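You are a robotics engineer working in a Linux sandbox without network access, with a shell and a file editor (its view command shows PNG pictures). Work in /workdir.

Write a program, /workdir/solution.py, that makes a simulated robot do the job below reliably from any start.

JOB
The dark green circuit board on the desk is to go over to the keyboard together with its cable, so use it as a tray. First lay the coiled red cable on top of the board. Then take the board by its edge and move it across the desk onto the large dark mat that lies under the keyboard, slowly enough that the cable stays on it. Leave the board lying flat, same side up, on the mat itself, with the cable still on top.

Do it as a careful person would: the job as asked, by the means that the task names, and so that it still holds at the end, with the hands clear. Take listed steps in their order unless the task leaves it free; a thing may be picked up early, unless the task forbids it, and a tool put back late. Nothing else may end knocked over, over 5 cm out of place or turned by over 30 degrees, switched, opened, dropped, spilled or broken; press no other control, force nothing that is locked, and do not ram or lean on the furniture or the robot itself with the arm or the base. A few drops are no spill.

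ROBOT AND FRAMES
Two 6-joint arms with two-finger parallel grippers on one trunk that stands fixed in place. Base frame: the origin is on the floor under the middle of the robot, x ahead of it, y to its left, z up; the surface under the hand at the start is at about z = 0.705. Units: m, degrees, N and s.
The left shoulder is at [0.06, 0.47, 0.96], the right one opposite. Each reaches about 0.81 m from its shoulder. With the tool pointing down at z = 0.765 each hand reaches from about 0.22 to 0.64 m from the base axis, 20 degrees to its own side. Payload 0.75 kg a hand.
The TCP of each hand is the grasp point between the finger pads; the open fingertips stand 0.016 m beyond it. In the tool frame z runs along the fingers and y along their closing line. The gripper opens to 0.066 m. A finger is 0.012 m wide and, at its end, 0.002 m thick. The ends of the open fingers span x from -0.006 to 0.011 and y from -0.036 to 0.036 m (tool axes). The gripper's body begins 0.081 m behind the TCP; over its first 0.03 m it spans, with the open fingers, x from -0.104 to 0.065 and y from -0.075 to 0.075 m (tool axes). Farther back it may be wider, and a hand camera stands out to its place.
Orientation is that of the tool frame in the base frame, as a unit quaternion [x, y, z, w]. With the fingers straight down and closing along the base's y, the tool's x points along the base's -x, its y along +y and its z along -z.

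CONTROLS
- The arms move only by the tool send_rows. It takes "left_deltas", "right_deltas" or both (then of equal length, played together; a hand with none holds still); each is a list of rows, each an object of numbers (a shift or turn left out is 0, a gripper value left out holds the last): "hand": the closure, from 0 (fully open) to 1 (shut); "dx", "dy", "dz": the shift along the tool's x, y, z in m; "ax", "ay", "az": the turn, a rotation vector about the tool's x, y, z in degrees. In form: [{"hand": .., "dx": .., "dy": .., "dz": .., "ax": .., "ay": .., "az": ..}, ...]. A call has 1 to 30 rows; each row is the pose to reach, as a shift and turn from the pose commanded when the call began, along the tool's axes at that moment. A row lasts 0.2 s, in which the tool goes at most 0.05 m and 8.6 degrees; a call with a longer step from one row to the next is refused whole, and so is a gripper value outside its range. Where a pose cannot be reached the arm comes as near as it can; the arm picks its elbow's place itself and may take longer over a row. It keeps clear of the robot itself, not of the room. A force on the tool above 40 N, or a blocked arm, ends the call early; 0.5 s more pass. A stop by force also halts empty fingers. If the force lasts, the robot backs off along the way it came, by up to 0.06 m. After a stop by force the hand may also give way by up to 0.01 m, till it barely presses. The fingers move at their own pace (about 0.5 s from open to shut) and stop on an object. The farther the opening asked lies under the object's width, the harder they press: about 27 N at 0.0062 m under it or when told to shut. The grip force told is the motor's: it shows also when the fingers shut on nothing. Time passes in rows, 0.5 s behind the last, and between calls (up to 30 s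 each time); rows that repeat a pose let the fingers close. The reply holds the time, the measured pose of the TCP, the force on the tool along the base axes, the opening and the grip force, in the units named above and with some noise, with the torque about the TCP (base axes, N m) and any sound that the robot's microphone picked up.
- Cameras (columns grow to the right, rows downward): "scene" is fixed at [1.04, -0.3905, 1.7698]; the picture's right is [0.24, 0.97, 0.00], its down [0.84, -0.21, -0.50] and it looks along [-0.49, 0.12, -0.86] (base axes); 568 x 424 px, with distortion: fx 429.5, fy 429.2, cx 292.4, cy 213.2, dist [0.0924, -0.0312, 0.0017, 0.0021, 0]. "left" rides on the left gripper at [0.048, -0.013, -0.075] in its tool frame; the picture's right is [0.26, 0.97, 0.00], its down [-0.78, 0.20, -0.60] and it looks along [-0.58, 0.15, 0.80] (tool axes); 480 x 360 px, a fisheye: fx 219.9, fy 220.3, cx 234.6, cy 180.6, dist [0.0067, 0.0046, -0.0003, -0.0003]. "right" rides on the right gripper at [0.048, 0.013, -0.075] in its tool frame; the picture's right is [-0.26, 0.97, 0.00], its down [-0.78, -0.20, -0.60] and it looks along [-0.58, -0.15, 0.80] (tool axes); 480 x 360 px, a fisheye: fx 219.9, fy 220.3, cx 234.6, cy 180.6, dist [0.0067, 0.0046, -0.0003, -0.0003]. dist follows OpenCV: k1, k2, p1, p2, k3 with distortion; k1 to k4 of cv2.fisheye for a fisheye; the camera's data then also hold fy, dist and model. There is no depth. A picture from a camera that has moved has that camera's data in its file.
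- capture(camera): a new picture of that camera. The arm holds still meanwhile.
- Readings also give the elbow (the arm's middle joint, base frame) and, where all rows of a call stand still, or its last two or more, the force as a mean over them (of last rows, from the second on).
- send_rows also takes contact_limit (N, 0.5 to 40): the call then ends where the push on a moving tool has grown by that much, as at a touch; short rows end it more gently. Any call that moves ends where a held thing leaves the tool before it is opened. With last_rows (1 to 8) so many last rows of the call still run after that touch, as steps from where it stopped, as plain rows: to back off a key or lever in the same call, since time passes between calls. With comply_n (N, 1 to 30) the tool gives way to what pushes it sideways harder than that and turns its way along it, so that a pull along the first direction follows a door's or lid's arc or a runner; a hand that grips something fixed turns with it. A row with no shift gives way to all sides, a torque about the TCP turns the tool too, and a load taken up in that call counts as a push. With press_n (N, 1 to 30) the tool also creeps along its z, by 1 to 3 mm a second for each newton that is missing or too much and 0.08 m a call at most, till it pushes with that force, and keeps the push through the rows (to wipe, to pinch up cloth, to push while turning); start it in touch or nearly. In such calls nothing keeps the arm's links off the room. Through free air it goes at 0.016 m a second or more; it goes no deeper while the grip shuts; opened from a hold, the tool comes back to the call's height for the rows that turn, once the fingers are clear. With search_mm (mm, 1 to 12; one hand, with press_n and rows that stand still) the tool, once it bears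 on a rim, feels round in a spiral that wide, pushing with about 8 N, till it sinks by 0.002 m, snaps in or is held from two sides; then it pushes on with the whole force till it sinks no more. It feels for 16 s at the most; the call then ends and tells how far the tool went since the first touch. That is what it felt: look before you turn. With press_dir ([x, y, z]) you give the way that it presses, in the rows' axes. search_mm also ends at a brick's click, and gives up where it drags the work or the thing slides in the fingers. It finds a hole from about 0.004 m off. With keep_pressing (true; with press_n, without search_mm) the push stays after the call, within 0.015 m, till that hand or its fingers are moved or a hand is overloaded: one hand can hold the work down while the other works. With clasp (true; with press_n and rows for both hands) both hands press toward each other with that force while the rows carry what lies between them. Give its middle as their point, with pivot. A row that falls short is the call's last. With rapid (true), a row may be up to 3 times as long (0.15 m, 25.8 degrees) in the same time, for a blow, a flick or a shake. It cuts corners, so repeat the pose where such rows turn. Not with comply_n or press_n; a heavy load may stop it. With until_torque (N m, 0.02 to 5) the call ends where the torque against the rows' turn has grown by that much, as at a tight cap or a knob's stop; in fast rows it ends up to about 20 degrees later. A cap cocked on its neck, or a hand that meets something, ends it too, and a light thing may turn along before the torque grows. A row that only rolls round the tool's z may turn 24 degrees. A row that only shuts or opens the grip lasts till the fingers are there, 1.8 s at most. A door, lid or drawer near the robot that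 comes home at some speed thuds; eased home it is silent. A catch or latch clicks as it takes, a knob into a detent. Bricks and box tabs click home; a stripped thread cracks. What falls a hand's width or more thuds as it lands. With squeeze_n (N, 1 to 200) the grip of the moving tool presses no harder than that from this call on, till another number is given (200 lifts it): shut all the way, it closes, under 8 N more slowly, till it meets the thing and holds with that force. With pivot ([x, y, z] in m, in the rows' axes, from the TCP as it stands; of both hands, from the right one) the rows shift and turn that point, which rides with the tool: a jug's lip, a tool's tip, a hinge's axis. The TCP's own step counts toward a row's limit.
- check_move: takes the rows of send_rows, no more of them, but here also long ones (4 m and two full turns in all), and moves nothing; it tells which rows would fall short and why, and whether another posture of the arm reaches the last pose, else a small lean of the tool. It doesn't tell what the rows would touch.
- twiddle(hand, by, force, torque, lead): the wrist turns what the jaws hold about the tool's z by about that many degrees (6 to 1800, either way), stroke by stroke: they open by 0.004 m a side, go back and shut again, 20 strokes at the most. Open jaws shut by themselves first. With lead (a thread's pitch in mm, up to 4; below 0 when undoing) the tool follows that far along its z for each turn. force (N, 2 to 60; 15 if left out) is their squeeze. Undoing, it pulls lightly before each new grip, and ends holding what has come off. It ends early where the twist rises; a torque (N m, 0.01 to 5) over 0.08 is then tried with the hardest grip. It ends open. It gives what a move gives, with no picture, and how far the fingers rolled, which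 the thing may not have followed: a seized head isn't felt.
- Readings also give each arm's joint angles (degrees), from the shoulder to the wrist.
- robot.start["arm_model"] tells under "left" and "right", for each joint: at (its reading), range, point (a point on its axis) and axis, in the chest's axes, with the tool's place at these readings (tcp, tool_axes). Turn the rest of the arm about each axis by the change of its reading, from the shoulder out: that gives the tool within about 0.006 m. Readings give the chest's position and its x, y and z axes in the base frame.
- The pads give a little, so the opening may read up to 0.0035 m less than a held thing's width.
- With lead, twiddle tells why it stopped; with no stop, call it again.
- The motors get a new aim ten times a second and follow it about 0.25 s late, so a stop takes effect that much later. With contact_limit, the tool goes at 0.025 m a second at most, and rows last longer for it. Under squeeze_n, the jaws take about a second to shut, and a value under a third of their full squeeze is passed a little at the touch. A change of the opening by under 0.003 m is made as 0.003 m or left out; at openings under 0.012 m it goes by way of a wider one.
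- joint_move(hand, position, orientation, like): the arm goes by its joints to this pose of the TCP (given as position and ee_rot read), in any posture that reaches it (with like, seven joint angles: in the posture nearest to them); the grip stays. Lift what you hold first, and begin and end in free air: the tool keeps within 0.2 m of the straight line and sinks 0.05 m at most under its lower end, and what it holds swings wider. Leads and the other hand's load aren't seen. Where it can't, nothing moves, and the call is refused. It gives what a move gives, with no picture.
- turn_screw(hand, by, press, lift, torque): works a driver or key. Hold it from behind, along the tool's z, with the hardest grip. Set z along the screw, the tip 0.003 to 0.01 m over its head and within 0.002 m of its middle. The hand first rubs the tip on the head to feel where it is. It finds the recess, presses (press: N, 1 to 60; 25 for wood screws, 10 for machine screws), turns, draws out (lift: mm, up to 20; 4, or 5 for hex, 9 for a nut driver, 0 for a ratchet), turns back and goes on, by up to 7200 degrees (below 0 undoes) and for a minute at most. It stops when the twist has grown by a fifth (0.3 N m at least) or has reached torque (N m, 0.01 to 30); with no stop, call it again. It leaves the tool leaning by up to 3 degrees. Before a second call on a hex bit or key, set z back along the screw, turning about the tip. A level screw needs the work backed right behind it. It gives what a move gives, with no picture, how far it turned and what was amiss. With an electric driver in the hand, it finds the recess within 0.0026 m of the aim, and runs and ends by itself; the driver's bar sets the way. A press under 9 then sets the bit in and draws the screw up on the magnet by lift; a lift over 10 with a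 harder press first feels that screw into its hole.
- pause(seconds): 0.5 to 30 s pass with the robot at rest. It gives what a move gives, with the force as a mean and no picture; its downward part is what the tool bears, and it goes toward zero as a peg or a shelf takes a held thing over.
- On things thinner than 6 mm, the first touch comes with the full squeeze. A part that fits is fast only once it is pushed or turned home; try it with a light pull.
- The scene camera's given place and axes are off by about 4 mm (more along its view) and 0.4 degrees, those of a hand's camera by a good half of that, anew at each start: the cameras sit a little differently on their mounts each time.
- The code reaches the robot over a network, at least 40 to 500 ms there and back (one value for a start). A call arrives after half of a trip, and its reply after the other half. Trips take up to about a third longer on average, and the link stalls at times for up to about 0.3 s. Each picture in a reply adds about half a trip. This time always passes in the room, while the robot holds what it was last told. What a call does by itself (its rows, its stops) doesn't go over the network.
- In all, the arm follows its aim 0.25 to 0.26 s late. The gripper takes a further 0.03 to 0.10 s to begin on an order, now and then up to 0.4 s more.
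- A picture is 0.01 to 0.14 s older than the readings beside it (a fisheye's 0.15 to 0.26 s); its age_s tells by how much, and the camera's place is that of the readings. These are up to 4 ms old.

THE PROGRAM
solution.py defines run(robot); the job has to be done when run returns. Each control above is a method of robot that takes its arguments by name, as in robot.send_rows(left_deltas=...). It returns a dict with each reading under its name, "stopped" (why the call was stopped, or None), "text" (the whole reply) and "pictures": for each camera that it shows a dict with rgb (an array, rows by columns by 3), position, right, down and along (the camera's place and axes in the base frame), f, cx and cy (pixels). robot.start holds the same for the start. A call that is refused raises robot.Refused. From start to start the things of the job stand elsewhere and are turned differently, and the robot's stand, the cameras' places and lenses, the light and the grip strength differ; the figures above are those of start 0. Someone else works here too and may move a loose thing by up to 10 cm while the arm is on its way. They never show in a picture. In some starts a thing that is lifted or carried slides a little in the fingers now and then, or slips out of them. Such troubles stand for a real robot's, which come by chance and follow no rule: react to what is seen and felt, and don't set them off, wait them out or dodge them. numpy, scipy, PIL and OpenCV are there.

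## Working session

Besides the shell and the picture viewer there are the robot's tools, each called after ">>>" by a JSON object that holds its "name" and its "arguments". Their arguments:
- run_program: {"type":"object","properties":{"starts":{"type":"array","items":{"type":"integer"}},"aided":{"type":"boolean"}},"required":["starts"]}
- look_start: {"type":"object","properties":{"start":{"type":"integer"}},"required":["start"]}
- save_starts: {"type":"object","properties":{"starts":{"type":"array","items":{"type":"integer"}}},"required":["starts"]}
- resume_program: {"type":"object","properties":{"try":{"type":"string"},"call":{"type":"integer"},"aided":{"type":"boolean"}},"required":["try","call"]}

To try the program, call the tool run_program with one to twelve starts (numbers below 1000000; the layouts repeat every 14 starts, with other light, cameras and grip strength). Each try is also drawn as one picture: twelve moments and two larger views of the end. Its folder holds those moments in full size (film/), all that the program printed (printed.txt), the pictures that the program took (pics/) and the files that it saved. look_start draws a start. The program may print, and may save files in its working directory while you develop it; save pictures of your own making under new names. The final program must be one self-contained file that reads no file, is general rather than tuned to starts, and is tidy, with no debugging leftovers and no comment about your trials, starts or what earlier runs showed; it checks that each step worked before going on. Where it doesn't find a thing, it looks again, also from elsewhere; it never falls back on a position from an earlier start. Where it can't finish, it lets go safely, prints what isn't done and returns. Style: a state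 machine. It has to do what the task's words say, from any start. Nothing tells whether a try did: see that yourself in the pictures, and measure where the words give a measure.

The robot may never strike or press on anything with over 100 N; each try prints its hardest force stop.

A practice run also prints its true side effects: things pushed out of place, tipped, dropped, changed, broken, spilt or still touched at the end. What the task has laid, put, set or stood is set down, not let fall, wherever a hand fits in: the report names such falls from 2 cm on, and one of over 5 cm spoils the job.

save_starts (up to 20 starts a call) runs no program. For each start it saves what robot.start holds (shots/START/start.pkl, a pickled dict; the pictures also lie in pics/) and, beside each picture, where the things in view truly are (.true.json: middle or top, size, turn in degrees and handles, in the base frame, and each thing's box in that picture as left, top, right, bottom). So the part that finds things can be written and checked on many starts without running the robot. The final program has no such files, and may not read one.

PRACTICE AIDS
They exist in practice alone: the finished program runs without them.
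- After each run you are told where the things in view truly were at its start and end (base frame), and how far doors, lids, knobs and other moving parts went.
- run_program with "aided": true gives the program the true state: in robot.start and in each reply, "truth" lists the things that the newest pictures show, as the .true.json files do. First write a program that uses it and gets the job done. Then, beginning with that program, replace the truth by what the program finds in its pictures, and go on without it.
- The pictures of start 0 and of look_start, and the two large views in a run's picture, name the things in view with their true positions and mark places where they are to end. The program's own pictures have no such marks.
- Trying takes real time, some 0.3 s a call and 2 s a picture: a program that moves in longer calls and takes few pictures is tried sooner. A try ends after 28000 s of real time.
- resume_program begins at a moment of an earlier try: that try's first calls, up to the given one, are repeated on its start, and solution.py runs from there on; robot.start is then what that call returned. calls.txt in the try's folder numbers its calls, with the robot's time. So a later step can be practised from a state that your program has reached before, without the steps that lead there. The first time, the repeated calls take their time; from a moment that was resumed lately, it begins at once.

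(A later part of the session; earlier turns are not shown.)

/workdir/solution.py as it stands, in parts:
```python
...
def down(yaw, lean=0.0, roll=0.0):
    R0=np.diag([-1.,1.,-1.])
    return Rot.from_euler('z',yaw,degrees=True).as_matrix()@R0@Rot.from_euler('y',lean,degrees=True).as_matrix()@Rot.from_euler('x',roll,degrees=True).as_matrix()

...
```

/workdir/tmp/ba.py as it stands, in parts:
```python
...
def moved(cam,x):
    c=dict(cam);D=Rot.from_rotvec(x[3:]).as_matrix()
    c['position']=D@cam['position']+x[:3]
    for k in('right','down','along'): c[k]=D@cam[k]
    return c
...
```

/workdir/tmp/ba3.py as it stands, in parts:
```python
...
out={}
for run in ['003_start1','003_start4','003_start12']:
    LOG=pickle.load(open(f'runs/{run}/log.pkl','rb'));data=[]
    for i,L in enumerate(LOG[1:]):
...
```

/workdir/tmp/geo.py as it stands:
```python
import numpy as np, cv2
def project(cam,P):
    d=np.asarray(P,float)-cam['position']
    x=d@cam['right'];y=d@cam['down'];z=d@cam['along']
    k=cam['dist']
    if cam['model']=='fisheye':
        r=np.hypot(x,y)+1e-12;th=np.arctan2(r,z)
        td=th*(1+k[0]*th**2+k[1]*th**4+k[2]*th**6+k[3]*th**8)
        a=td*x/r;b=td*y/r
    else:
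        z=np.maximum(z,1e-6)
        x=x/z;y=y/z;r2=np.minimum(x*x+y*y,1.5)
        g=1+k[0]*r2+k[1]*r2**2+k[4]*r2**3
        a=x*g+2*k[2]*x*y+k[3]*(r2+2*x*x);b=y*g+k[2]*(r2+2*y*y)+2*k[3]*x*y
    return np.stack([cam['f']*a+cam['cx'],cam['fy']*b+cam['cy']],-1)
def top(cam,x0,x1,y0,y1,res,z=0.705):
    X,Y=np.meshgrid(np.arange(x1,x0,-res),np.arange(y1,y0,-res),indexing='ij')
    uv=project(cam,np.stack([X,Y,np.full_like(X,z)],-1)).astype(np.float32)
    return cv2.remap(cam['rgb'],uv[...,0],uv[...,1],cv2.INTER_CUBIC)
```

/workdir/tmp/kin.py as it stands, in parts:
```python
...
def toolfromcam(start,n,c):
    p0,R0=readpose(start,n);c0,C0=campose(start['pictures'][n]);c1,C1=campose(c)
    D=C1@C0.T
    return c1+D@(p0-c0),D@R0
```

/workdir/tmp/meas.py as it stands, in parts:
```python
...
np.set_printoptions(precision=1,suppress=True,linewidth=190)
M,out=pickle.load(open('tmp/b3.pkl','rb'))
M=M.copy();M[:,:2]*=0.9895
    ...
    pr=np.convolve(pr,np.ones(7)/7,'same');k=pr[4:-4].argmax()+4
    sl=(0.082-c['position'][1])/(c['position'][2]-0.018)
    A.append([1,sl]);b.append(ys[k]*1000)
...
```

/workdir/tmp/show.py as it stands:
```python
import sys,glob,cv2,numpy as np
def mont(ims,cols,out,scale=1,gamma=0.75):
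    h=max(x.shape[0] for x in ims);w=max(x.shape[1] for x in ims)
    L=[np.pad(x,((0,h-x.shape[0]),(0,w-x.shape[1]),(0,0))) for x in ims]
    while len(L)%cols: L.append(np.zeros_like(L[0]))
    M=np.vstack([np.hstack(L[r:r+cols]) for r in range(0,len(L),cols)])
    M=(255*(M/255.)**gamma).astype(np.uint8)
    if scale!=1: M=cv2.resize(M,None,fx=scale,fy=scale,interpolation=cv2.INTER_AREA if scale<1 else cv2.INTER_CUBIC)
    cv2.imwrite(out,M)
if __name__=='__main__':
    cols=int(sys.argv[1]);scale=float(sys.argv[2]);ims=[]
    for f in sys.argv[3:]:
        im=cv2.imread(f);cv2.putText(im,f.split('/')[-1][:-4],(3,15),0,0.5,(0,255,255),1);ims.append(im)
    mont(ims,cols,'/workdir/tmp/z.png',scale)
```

View /workdir/tmp/z.png

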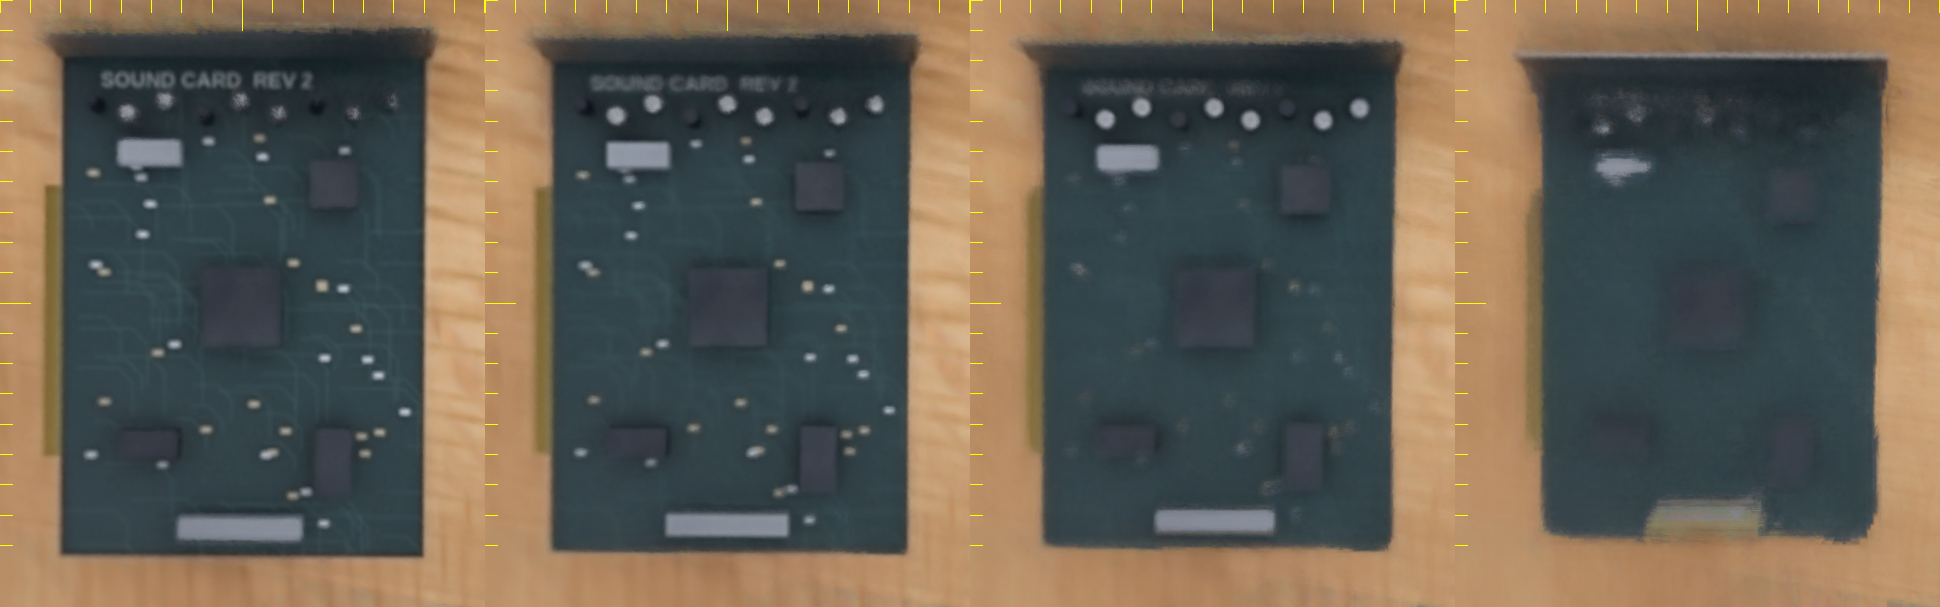

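```bash
cd /workdir; mkdir -p src; python3 - <<'E'
import numpy as np
M=np.array([(5.6, 54.3), (-11.1, 53.3), (6.6, 48.1), (-48.9, 42.9), (-33.2, 41.2), (9.0, 33.9), (-30.2, 32.6), (-32.7, 22.7), (16.9, 13.3), (-48.1, 12.7), (-45.3, 10.3), (26.2, 5.7), (33.2, 4.8), (37.4, -8.3), (-22.2, -13.4), (-27.8, -16.2), (27.1, -18.0), (41.2, -18.5), (44.8, -23.7), (-45.2, -32.2), (3.8, -33.1), (53.4, -35.7), (-11.9, -41.5), (14.3, -42.0), (45.2, -42.3), (39.2, -43.6), (40.4, -49.3), (8.1, -49.6), (-49.6, -49.7), (-26.2, -53.1), (26.8, -72.2), (16.5, -63.2)])
a=np.radians(0.35);M=M@np.array([[np.cos(a),np.sin(a)],[-np.sin(a),np.cos(a)]])
import textwrap
print(textwrap.fill(', '.join('(%.1f,_%.1f)'%tuple(m) for m in M),92).replace('_',' '))
E
cat > src/a_geometry.py <<'E'
"""Lay the coiled cable on the circuit board, then carry the board onto the desk mat.

The board is held by the upright metal bracket along its short edge. Its small bright
parts serve as landmarks: they give its pose and calibrate the arms and their cameras.
"""
import itertools

import cv2
import numpy as np
from scipy import ndimage
from scipy.optimize import least_squares
from scipy.spatial.transform import Rotation

MM = 0.001
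X, Y, Z = np.eye(3)

DESK_HEIGHT = 0.705
MAT_THICKNESS = 2 * MM
WORK_AREA = (0.16, 0.82, -0.50, 0.66)

# The board's frame: origin under its middle, y toward the bracket, z up.
BOARD_HALF = np.array([62, 83]) * MM
BRACKET_Y = 82.2 * MM
BRACKET_HEIGHT = 18 * MM
SPECK_HEIGHT = 2.6 * MM
SPECKS = np.array([
    (5.3, 54.3), (-11.4, 53.2), (6.3, 48.1), (-49.2, 42.6), (-33.5, 41.0), (8.8, 34.0),
    (-30.4, 32.4), (-32.8, 22.5), (16.8, 13.4), (-48.2, 12.4), (-45.4, 10.0), (26.2, 5.9),
    (33.2, 5.0), (37.5, -8.1), (-22.1, -13.5), (-27.7, -16.4), (27.2, -17.8), (41.3, -18.2),
    (44.9, -23.4), (-45.0, -32.5), (4.0, -33.1), (53.6, -35.4), (-11.6, -41.6), (14.6, -41.9),
    (45.5, -42.0), (39.5, -43.4), (40.7, -49.1), (8.4, -49.5), (-49.3, -50.0), (-25.9, -53.3),
    (27.2, -72.0), (16.9, -63.1)]) * MM
CAPACITORS = np.array([(-36, 60.5), (-24, 64.5), (0, 64.5), (12, 60.5), (36, 60.5),
                       (48, 64.5)]) * MM
CONNECTORS = np.array([(-19, -76, 21, -68), (-40, 44, -19, 53)]) * MM

# The cable's frame: origin under the middle of its coil, x toward the plugs, z up.
COIL_RADIUS = 28.5 * MM
COIL_MID_HEIGHT = 5.5 * MM
PLUG_REACH = 78 * MM

# The hand, in the tool frame.
FULL_GAP = 66 * MM
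WRIST_LENGTH = 0.2
TIP = np.array([4, 0, 16]) * MM
TIP_HALF_WIDTH = 6 * MM
FINGER_HULL = np.array([
    (14, -2, 19), (14, 5, 19), (-7, -2, 17), (-7, 5, 17), (18, -2, -30), (23, 30, -28),
    (26, 46, -40), (26, 46, -70), (22, -2, -70), (-24, -2, -40), (-24, 46, -40),
    (-30, -2, -80), (-30, 46, -80)]) * MM
BODY_CORNERS = np.array(list(itertools.product((-104, 65), (-75, 75), (-81,)))) * MM


# ---------------------------------------------------------------- geometry

def turn(vector):
    """Rotation matrix of a rotation vector in radians."""
    return cv2.Rodrigues(np.asarray(vector, float))[0]


def turn_vector(matrix):
    return Rotation.from_matrix(matrix).as_rotvec()


def wrap(angle):
    return (angle + np.pi) % (2 * np.pi) - np.pi


def heading(vector):
    return np.arctan2(vector[1], vector[0])


class Pose:
    """A place p and axes R."""

    def __init__(self, p=(0, 0, 0), R=np.eye(3)):
        self.p, self.R = np.array(p, float), np.array(R, float)

    @staticmethod
    def level(x, y, z, yaw):
        return Pose((x, y, z), turn(Z * yaw))

    def __mul__(self, other):
        return Pose(self.at(other.p), self.R @ other.R)

    def at(self, points):
        return np.asarray(points) @ self.R.T + self.p

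    def inverse(self):
        return Pose(-self.R.T @ self.p, self.R.T)

    def raised(self, height):
        return Pose(self.p + Z * height, self.R)

    def nudged(self, step):
        """The pose after a shift and turn along its own axes."""
        return self * Pose(step[:3], turn(step[3:]))

    def step_to(self, other):
        relative = self.inverse() * other
        return np.r_[relative.p, turn_vector(relative.R)]

    @property
    def yaw(self):
        """The turn about the vertical, for upright things and for hands pointing down."""
        (a, b), (c, d) = self.R[:2, :2]
        return np.arctan2(c - b, a + d) if self.R[2, 2] > 0 else np.arctan2(-c - b, d - a)

    @property
    def tilt(self):
        return np.arccos(min(1.0, abs(self.R[2, 2])))


def hand_down(yaw, lean=0.0, roll=0.0):
    """Tool axes with the fingers down; lean is about their closing line, roll across it."""
    return turn(Z * yaw) @ np.diag([-1.0, 1.0, -1.0]) @ turn(Y * lean) @ turn(X * roll)


def between(start, goal, swing, share):
    """The pose part of the way from start to goal, swinging about the vertical by swing."""
    rest = turn_vector(turn(-Z * swing) @ goal.R @ start.R.T)
    return Pose(start.p + share * (goal.p - start.p),
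                turn(Z * swing * share) @ turn(rest * share) @ start.R)


class Grid:
    """A raster on the plane z = 0 of a frame; rows run along x and columns along y."""

    def __init__(self, area, cell, frame=Pose()):
        self.cell, self.frame = cell, frame
        self.corner = np.array(area[::2])
        self.shape = tuple(int(round(n)) + 1 for n in (np.array(area[1::2]) - self.corner) / cell)

    def place(self, index):
        return self.corner + np.asarray(index) * self.cell

    def index(self, xy):
        return (np.asarray(xy) - self.corner) / self.cell

    def places(self):
        return self.place(np.moveaxis(np.indices(self.shape), 0, -1))

    def points(self):
        return self.frame.at(np.pad(self.places(), ((0, 0), (0, 0), (0, 1))))

    def read(self, raster, xy):
        return ndimage.map_coordinates(raster, np.moveaxis(self.index(xy), -1, 0), order=1)


def square(centre, half):
    return (centre[0] - half, centre[0] + half, centre[1] - half, centre[1] + half)


E
cat > src/b_vision.py <<'E'
# ---------------------------------------------------------------- pictures

def camera_pose(picture):
    axes = np.stack([picture[name] for name in ("right", "down", "along")], axis=1)
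    return Pose(picture["position"], Rotation.from_matrix(axes).as_matrix())


class View:
    """A picture with the pose of its camera and the mask of its usable pixels."""

    def __init__(self, picture, camera):
        self.picture, self.camera = picture, camera
        self.rgb = picture["rgb"].astype(np.float32)
        self.fisheye = picture.get("model") == "fisheye"
        height, width = self.rgb.shape[:2]
        self.usable = np.full((height, width), 0 if self.fisheye else 1, np.uint8)
        if self.fisheye:
            cv2.circle(self.usable, (width // 2, height // 2), int(0.48 * width), 1, -1)

    def hide_fingers(self, hand, gap):
        for side in (1, -1):
            hull = self.pixels(hand.at((FINGER_HULL + Y * gap / 2) * (1, side, 1)))
            cv2.fillConvexPoly(self.usable, cv2.convexHull(hull.astype(np.int32)), 0)

    def pixels(self, points):
        x, y, z = np.moveaxis(self.camera.inverse().at(points), -1, 0)
        lens, k = self.picture, self.picture["dist"]
        if self.fisheye:
            radius = np.hypot(x, y) + 1e-12
            angle = np.arctan2(radius, z)
            scale = angle * np.polyval([k[3], k[2], k[1], k[0], 1], angle ** 2) / radius
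            u, v = x * scale, y * scale
        else:
            x, y = x / np.maximum(z, 0.01), y / np.maximum(z, 0.01)
            r2 = np.minimum(x * x + y * y, 1.5)
            scale = np.polyval([k[4], k[1], k[0], 1], r2)
            u = x * scale + 2 * k[2] * x * y + k[3] * (r2 + 2 * x * x)
            v = y * scale + k[2] * (r2 + 2 * y * y) + 2 * k[3] * x * y
        return np.stack([lens["f"] * u + lens["cx"], lens["fy"] * v + lens["cy"]], axis=-1)

    def flatten(self, grid):
        """The picture as it lies on the grid, and which cells it shows."""
        pixels = self.pixels(grid.points()).astype(np.float32)
        pixels_per_cell = self.picture["f"] * grid.cell / abs(self.camera.p[2] - grid.frame.p[2])
        rgb = blur(self.rgb, 0.35 * pixels_per_cell) if pixels_per_cell > 1.3 else self.rgb
        flat = cv2.remap(rgb, pixels, None, cv2.INTER_CUBIC, borderMode=cv2.BORDER_REPLICATE)
        return flat.clip(0, 255), cv2.remap(self.usable, pixels, None, cv2.INTER_NEAREST) > 0


def blur(raster, sigma):
    return cv2.GaussianBlur(np.asarray(raster, np.float32), (0, 0), sigma)


def median(raster, size):
    return cv2.medianBlur(raster.clip(0, 255).astype(np.uint8), size).astype(np.float32)


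def correlate(raster, kernel):
    return cv2.filter2D(np.asarray(raster, np.float32), -1, np.asarray(kernel, np.float32),
                        borderType=cv2.BORDER_CONSTANT)


def tints(rgb):
    """Warmth (red against blue) and redness (high on red, low on wood and on grey)."""
    red, green, blue = np.moveaxis(np.log(rgb + 8), -1, 0)
    return red - blue, red - 2 * green + blue


def woodiness(rgb):
    warmth, redness = tints(rgb)
    return np.clip((warmth - 0.05) / 0.25, 0, 1) * np.clip((0.5 - redness) / 0.15, 0, 1)


# ---------------------------------------------------------------- finding the board

def board_stencils(yaw, cell):
    """Rasters of the board's inside, the band round it and its bright parts."""
    half = cell * int(0.125 / cell)
    x, y = np.moveaxis(Grid(square((0, 0), half), cell / 3).places() @ turn(Z * yaw)[:2, :2], -1, 0)
    outside = np.maximum(abs(x) - BOARD_HALF[0], abs(y) - BOARD_HALF[1])
    bright = np.zeros(x.shape, np.float32)
    for x0, y0, x1, y1 in CONNECTORS:
        bright += (x0 < x) & (x < x1) & (y0 < y) & (y < y1)
    for spots, radius in ((CAPACITORS, 3 * MM), (SPECKS, 1.3 * MM)):
        for spot in spots:
            bright += (x - spot[0]) ** 2 + (y - spot[1]) ** 2 < radius ** 2
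    layers = (outside < -4 * MM, (2 * MM < outside) & (outside < 18 * MM), blur(bright, 3))
    return [blur(layer, 1.2)[::3, ::3] for layer in layers]


STENCIL_CELL = 3 * MM
STENCILS = [(yaw, board_stencils(yaw, STENCIL_CELL)) for yaw in np.radians(range(0, 360, 6))]


def board_candidates(view, desk, area=WORK_AREA, count=4):
    """Likely (score, pose) of the board, by its outline on wood and its bright parts."""
    grid = Grid(area, STENCIL_CELL, Pose(Z * (desk + 4 * MM)))
    rgb, seen = view.flatten(grid)
    wood = (woodiness(rgb) - 0.5) * seen
    bright = (rgb[..., 1] - median(rgb[..., 1], 9)).clip(0, 60) * seen * (wood < 0.3)
    bright = blur(bright, 0.7)
    best, best_yaw = np.full(grid.shape, -1.0), np.zeros(grid.shape)
    for yaw, (inside, band, parts) in STENCILS:
        size = inside.sum()
        parts = (parts - (parts * inside).sum() / size) * inside
        spread = correlate(bright ** 2, inside) - correlate(bright, inside) ** 2 / size
        pattern = correlate(bright, parts) / np.sqrt((spread.clip(0) + size) * (parts ** 2).sum())
        score = pattern + 0.5 * correlate(wood, band / band.sum() - inside / size)
        best_yaw[score > best] = yaw
        best = np.maximum(best, score)
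    peaks = np.argwhere(best == ndimage.maximum_filter(best, 9))
    peaks = sorted(map(tuple, peaks), key=lambda peak: -best[peak])[:count]
    return [(best[peak], Pose.level(*grid.place(peak), desk, best_yaw[peak])) for peak in peaks]


def bright_specks(view, board):
    """Small bright spots in the board's plane: their grid, their places and the cells seen."""
    grid = Grid((-0.08, 0.08, -0.1, 0.085), 0.5 * MM, board * Pose(Z * SPECK_HEIGHT))
    rgb, seen = view.flatten(grid)
    response = blur(rgb[..., 1], 1.8) - blur(rgb[..., 1], 4)
    bare = (median(255 * woodiness(rgb), 21) < 128) & (blur(tints(rgb)[1], 2) < 0.3)
    peaks = (response == ndimage.maximum_filter(response, 7)) & (response > 2) & seen & bare
    peaks[[0, -1]] = peaks[:, [0, -1]] = False
    strongest = np.sort(response[peaks])[::-1]
    if len(strongest) > 15:
        peaks &= response > 0.3 * strongest[15]
    i, j = np.nonzero(peaks)

    def vertex(before, after):
        return 0.5 * (before - after) / (before - 2 * response[i, j] + after - 1e-6)

    index = np.c_[i + vertex(response[i - 1, j], response[i + 1, j]),
                  j + vertex(response[i, j - 1], response[i, j + 1])]
    return grid, grid.place(index), (seen & bare).astype(np.float32)


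def align_specks(grid, found):
    """The model's specks, turned, scaled and shifted a little to cover the found ones."""
    empty = np.ones(grid.shape, bool)
    empty[tuple(grid.index(found).round().astype(int).T)] = False
    reach = 28
    near = np.exp(-(ndimage.distance_transform_edt(empty) * grid.cell / (2 * MM)) ** 2)
    near = np.pad(near, reach)
    best, aligned = -1.0, SPECKS
    for yaw, scale in itertools.product(np.radians(np.arange(-9, 9.1, 1.5)), (0.95, 1.0, 1.05)):
        model = scale * SPECKS @ turn(Z * yaw)[:2, :2].T
        votes = sum(near[i:i + 2 * reach + 1, j:j + 2 * reach + 1]
                    for i, j in grid.index(model).round().astype(int))
        if votes.max() > best:
            shift = np.array(np.unravel_index(votes.argmax(), votes.shape)) - reach
            best, aligned = votes.max(), model + shift * grid.cell
    return aligned


def fit_board(view, guess):
    """The board's pose near the guess and its information matrix, or None if it isn't there."""
    landmarks = np.c_[SPECKS, np.full(len(SPECKS), SPECK_HEIGHT)]
    stay = 1 / np.array([0.05, 0.05, 0.01, 0.06, 0.06, 0.3])
    step = np.zeros(6)
    for attempt, gate in enumerate(np.array([3, 2.5, 1.8, 1.3]) * MM):
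        grid, found, seen = bright_specks(view, guess.nudged(step))
        if len(found) < 8:
            return None
        expected = SPECKS if attempt else align_specks(grid, found)
        distances = np.linalg.norm(expected[:, None] - found[None], axis=2)
        nearest = distances.argmin(axis=1)
        mutual = distances.argmin(axis=0)[nearest] == np.arange(len(SPECKS))
        matched = mutual & (distances.min(axis=1) < gate)
        if matched.sum() < 7:
            return None
        pixels = view.pixels(grid.frame.at(np.pad(found[nearest[matched]], ((0, 0), (0, 1)))))

        def misfit(step):
            errors = view.pixels(guess.nudged(step).at(landmarks[matched])) - pixels
            return np.r_[errors.ravel() / 0.25, step * stay]

        fit = least_squares(misfit, step, loss="soft_l1", x_scale=0.01)
        step = fit.x
    visible = (grid.read(seen, SPECKS) > 0.5).sum()
    if matched.sum() < max(9, 0.5 * visible) or np.median(abs(fit.fun[:-6])) > 1.4:
        return None
    return guess.nudged(step), fit.jac[:-6].T @ fit.jac[:-6]


# ---------------------------------------------------------------- finding the cable

def find_cable(view, support, area=WORK_AREA):
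    """(contrast, pose) of the red coil lying at the height support, or None."""
    grid = Grid(area, 2 * MM, Pose(Z * (support + COIL_MID_HEIGHT)))
    rgb, seen = view.flatten(grid)
    red = tints(rgb)[1].clip(0.1, 0.7) * seen
    radius = np.linalg.norm(Grid(square((0, 0), 50 * MM), grid.cell).places(), axis=2)
    wall = abs(radius - COIL_RADIUS) < 4 * MM
    beside = (abs(radius - COIL_RADIUS) > 8 * MM) & (radius < 48 * MM)
    shown = correlate(seen, wall / wall.sum())
    contrast = (correlate(red, wall / wall.sum()) / shown.clip(0.45)
                - correlate(red, beside) / correlate(seen, beside).clip(1)) * (shown > 0.3)
    if contrast.max() < 0.1:
        return None
    centre = grid.place(np.unravel_index(contrast.argmax(), grid.shape))

    grid = Grid(square(centre, 0.1), MM, grid.frame)
    rgb, seen = view.flatten(grid)
    red = np.clip((tints(rgb)[1] - 0.25) / 0.25, 0, 1) * seen
    angles = np.radians(range(0, 360, 5))
    spokes = np.c_[np.cos(angles), np.sin(angles)]
    radii = COIL_RADIUS + np.arange(-9, 10) * MM
    for _ in range(4):
        rays = centre + spokes[:, None] * radii[:, None]
        profile = grid.read(red, rays)
        clear = grid.read(seen.astype(np.float32), rays).min(axis=1) > 0.5
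        width = profile.sum(axis=1)
        good = clear & (width > 1.5) & (width > 0.6 * np.percentile(width, 85))
        if good.sum() < 15:
            return None
        bulge = (profile[good] @ radii) / width[good] - COIL_RADIUS
        terms = np.c_[spokes[good], np.ones(good.sum())]
        centre = centre + np.linalg.solve(terms.T @ terms + np.diag([0.1, 0.1, 2]),
                                          terms.T @ bulge)[:2]
    plugs = grid.read(red, centre + spokes[:, None] * (np.arange(42, 70) * MM)[:, None]).sum(axis=1)
    side = spokes[ndimage.uniform_filter1d(plugs, 9, mode="wrap").argmax()]
    plugs = (plugs * (spokes @ side > 0.7)).clip(0, 10)
    yaw = heading(plugs @ spokes)
    return contrast.max(), Pose.level(*centre, support, yaw)


E
cat > tmp/t_vis.py <<'E'
import pickle,json,time
exec(open('src/a_geometry.py').read()+open('src/b_vision.py').read())
np.set_printoptions(precision=0,suppress=True,linewidth=190)
for i in range(14):
    s=pickle.load(open(f'shots/{i}/start.pkl','rb'))
    T={t['name']:t for t in json.load(open(f'shots/{i}/pics/000_scene.true.json'))['things']}
    B=T['sound card'];C=T['coiled cable'];line='%2d'%i;t0=time.time()
    cy=np.radians(C['yaw']);cc=np.array(C['centre'][:2])-0.0225*np.array([np.cos(cy),np.sin(cy)])
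    for c in ['scene','left','right']:
        pic=s['pictures'][c];v=View(pic,camera_pose(pic))
        if c!='scene': v.hide_fingers(Pose(s[c+'_position'],Rotation.from_quat(s[c+'_ee_rot']).as_matrix()),0.066)
        cs=board_candidates(v,0.705)
        sc,b=cs[0]
        line+=' | %.2f/%.2f %4.0f %4.0f'%(sc,cs[1][0],np.linalg.norm(b.p[:2]-B['centre'][:2])*1000,np.degrees(wrap(b.yaw-np.radians(B['yaw']))))
        if c!='scene': line+=' F' if fit_board(v,b) else ' -'
        r=find_cable(v,0.705)
        line+=' c %.2f %3.0f %4.0f'%(r[0],np.linalg.norm(r[1].p[:2]-cc)*1000,np.degrees(wrap(r[1].yaw-cy))) if r else ' c     none     '
    print(line,'%.1fs'%(time.time()-t0))
E
time python3 tmp/t_vis.py
```

```text
(5.3, 54.3), (-11.4, 53.2), (6.3, 48.1), (-49.2, 42.6), (-33.5, 41.0), (8.8, 34.0),
(-30.4, 32.4), (-32.8, 22.5), (16.8, 13.4), (-48.2, 12.4), (-45.4, 10.0), (26.2, 5.9),
(33.2, 5.0), (37.5, -8.1), (-22.1, -13.5), (-27.7, -16.4), (27.2, -17.8), (41.3, -18.2),
(44.9, -23.4), (-45.0, -32.5), (4.0, -33.1), (53.6, -35.4), (-11.6, -41.6), (14.6, -41.9),
(45.5, -42.0), (39.5, -43.4), (40.7, -49.1), (8.4, -49.5), (-49.3, -50.0), (-25.9, -53.3),
(27.2, -72.0), (16.9, -63.1)
 0 | 1.15/0.70    4   -2 c 0.48   7    3 | 1.26/0.71   16   -2 F c 0.51  15   -6 | 1.01/0.67   34    4 F c 0.54  22    6 3.4s
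 1 | 1.15/0.77   11   -3 c 0.47   9    2 | 1.23/0.69   13    3 F c 0.51   5    4 | 0.85/0.62   13   -3 F c 0.52   9  -12 3.4s
 2 | 1.34/0.76    7    0 c 0.48  10    3 | 1.15/0.67   20   -6 F c 0.51  22  -12 | 0.73/0.67   36    0 F c 0.52  21   67 3.4s
 3 | 1.07/0.66   13    1 c 0.49  13    1 | 1.02/0.66   22    7 F c 0.23  52    3 | 0.68/0.64  609  169 - c 0.51  20    5 3.4s
 4 | 0.73/0.72  393   86 c 0.42   7   -5 | 1.19/0.69   17   -4 F c 0.52  16   -0 | 0.59/0.58  398   80 - c 0.52  13   -2 3.4s
 5 | 1.25/0.71   13    2 c 0.29   9   -2 | 1.19/0.67   23   -4 F c 0.50  18   -1 | 0.60/0.59  397  -22 - c 0.45  18    1 3.4s
 6 | 1.26/0.79    7    1 c 0.37   9    5 | 1.16/0.78    9   -5 F c 0.51   5  -17 | 0.66/0.61  525 -125 - c 0.53  19   -0 3.2s
 7 | 0.82/0.67    2    1 c 0.48   4    2 | 1.28/0.76   17    1 F c 0.47  20    2 | 0.61/0.61  391   25 - c 0.54   9    1 3.1s
 8 | 1.25/0.77   16    0 c 0.37  11   -1 | 0.82/0.58    5    0 F c 0.54   9    2 | 0.70/0.61   13    6 F c 0.51   4    6 3.4s
 9 | 1.31/0.76   18    1 c 0.50  20    3 | 1.28/0.75   11   -5 F c 0.51   5   -2 | 0.62/0.61   30    1 F c 0.53  22   -2 3.2s
10 | 1.28/0.71    9    2 c 0.44  12   -2 | 1.25/0.71    4   -4 F c 0.51   6   -2 | 0.80/0.61   28    2 F c 0.50  10    7 3.2s
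11 | 1.16/0.70    9    1 c 0.32  10    0 | 1.17/0.67   28   -5 F c 0.54  29  -14 | 0.79/0.67   18   -5 F c 0.51  17   12 3.3s
12 | 1.09/0.71    2   -3 c 0.47   2   -2 | 1.20/0.68   18   -3 F c 0.52   6   -1 | 0.61/0.61  606  -45 - c 0.53  16   -1 3.2s
13 | 1.09/0.75    9   -0 c 0.49  15    5 | 1.28/0.71    4   -0 F c 0.51   2    4 | 0.61/0.58  601   60 - c 0.52  15   -0 3.3s
real	0m48.289s
user	0m45.896s
sys	0m1.146s
```

```bash
cd /workdir; cat > tmp/t_mat.py <<'E'
import pickle,json,time,sys
sys.path.insert(0,'tmp')
from show import mont
import kin
exec(open('src/a_geometry.py').read()+open('src/b_vision.py').read())
ims=[]
for run,i in [('003_start1',21),('003_start4',23),('003_start12',20),('003_start1',29),('003_start12',1)]:
    LOG=pickle.load(open(f'runs/{run}/log.pkl','rb'));L=LOG[i];n=L['arm'];pic=L['pictures'][n]
    v=View(pic,camera_pose(pic));v.hide_fingers(Pose(*kin.toolfromcam(LOG[0],n,pic)),0.066)
    g=Grid((0.1,0.8,-0.55,0.15),0.002,Pose(Z*0.707));rgb,seen=v.flatten(g)
    w,r=tints(cv2.GaussianBlur(rgb,(0,0),2))
    lum=np.log(rgb.mean(2)+8)
    hp=lum-cv2.medianBlur((lum*40).astype(np.uint8),11)/40.
    dark=blur(np.clip(-hp-0.0,0,0.4),5)
    f=lambda a:(np.clip(a,0,255)*seen[...,None] if a.ndim==3 else np.repeat((np.clip(a,0,255)*seen)[...,None],3,2)).astype(np.uint8)[::-1,::-1,::-1]
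    ims.append([f(255*(rgb/255)**0.6),f(128+w*200),f(dark*2000)])
mont([x[k] for k in range(3) for x in ims],5,'tmp/z.png',gamma=1)
E
python3 tmp/t_mat.py
```

```text
(no output)
```

View /workdir/tmp/z.png

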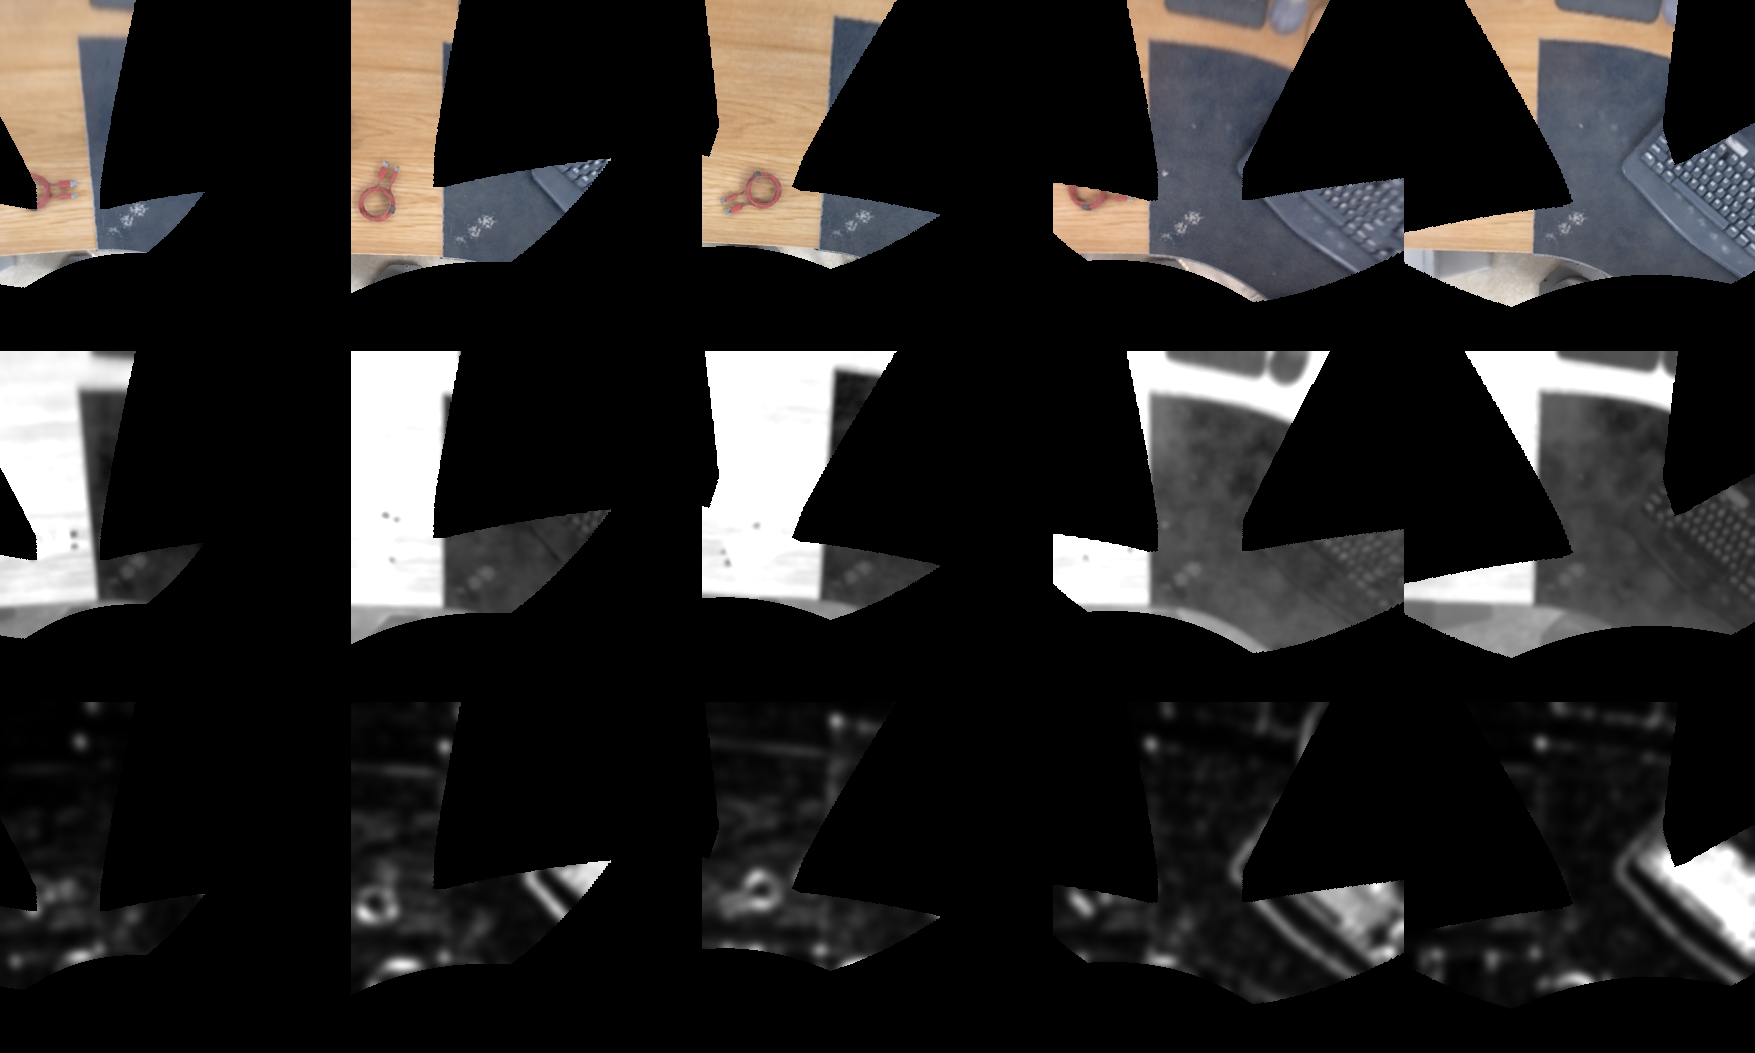

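```bash
cd /workdir; cat > tmp/tri.py <<'E'
import pickle,json
exec(open('src/a_geometry.py').read()+open('src/b_vision.py').read())
np.set_printoptions(precision=3,suppress=True)
def tri(name,obs):
    V=[]
    for i,uv in obs:
        pic=pickle.load(open(f'shots/{i}/start.pkl','rb'))['pictures']['scene']
        pad=[t for t in json.load(open(f'shots/{i}/pics/000_scene.true.json'))['things'] if t['name']=='desk pad'][0]['centre']
        V.append((View(pic,camera_pose(pic)),np.array(pad)-[0.417,-0.41,0.696],uv))
    r=least_squares(lambda p:np.concatenate([v.pixels(p+o)-uv for v,o,uv in V]),[0.5,0,0.9])
    print(name,r.x,np.abs(r.fun).max().round(1))
tri('bar near end',[(0,(546,182)),(7,(547,358)),(6,(446,106)),(10,(493,135)),(5,(397,75)),(4,(281,76))])
tri('bar far end',[(6,(526,65)),(5,(425,38)),(4,(268,46))])
tri('monitor top left',[(0,(310,297)),(6,(339,226)),(10,(346,235)),(5,(422,137)),(8,(485,108))])
tri('monitor top right',[(5,(123,239)),(8,(247,238)),(7,(49,76)),(3,(70,5))])
tri('speaker top',[(0,(413,323)),(6,(412,226)),(10,(430,250))])
tri('platform corner',[(0,(141,141)),(6,(127,170)),(10,(146,160)),(7,(208,113)),(9,(130,88))])
tri('hutch corner',[(0,(406,311)),(6,(401,220)),(10,(420,248))])
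E
python3 tmp/tri.py
```

```text
bar near end [0.576 0.406 0.836] 4.7
bar far end [0.568 0.831 0.807] 4.9
monitor top left [ 0.829 -0.305  1.128] 3.4
monitor top right [ 0.511 -0.823  1.144] 8.2
speaker top [ 0.892 -0.146  1.056] 2.2
platform corner [ 0.172 -0.603  0.813] 14.0
hutch corner [ 0.862 -0.136  1.018] 2.7
```

```bash
cd /workdir; cat > tmp/bar.py <<'E'
import pickle,json,sys
sys.path.insert(0,'tmp')
from show import mont
import kin
from ba import moved
exec(open('src/a_geometry.py').read()+open('src/b_vision.py').read())
M,out=pickle.load(open('tmp/b3.pkl','rb'))
ims=[]
for run,off in [('003_start4',0),('003_start1',0),('003_start12',-0.05)]:
    S,data=out[run];V=[]
    for d in data:
        if d['arm']!='left' or len(d['idx'])<25: continue
        c=moved(d['cam'],d['x']);cam=Pose(d['pb'],d['Rb'])*Pose(c['position'],np.stack([c['right'],c['down'],c['along']],1))
        v=View(d['pic'],camera_pose(d['pic']));v.hide_fingers(Pose(*kin.toolfromcam(S,'left',d['pic'])),0.066);v.camera=cam;V.append(v)
    for z in (0.76,0.78,0.80,0.82,0.84,0.86):
        g=Grid((0.4,0.75,0.3+off,0.7+off),0.00125,Pose(Z*z));acc=np.zeros(g.shape);n=np.zeros(g.shape)
        for v in V:
            rgb,seen=v.flatten(g);acc+=rgb.mean(2)*seen;n+=seen
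        im=np.repeat((acc/n.clip(1)).astype(np.uint8)[::-1,::-1,None],3,2).copy()
        for x in np.arange(0.4,0.76,0.05):
            for y in np.arange(0.3,0.71,0.05): cv2.circle(im,(int((0.7-y)/0.00125),int((0.75-x)/0.00125)),1,(0,255,255),-1)
        cv2.putText(im,'%.2f'%z,(5,15),0,0.5,(0,255,255));ims.append(im)
mont(ims,6,'tmp/z.png',gamma=1)
E
python3 tmp/bar.py
```

```text
(no output)
```

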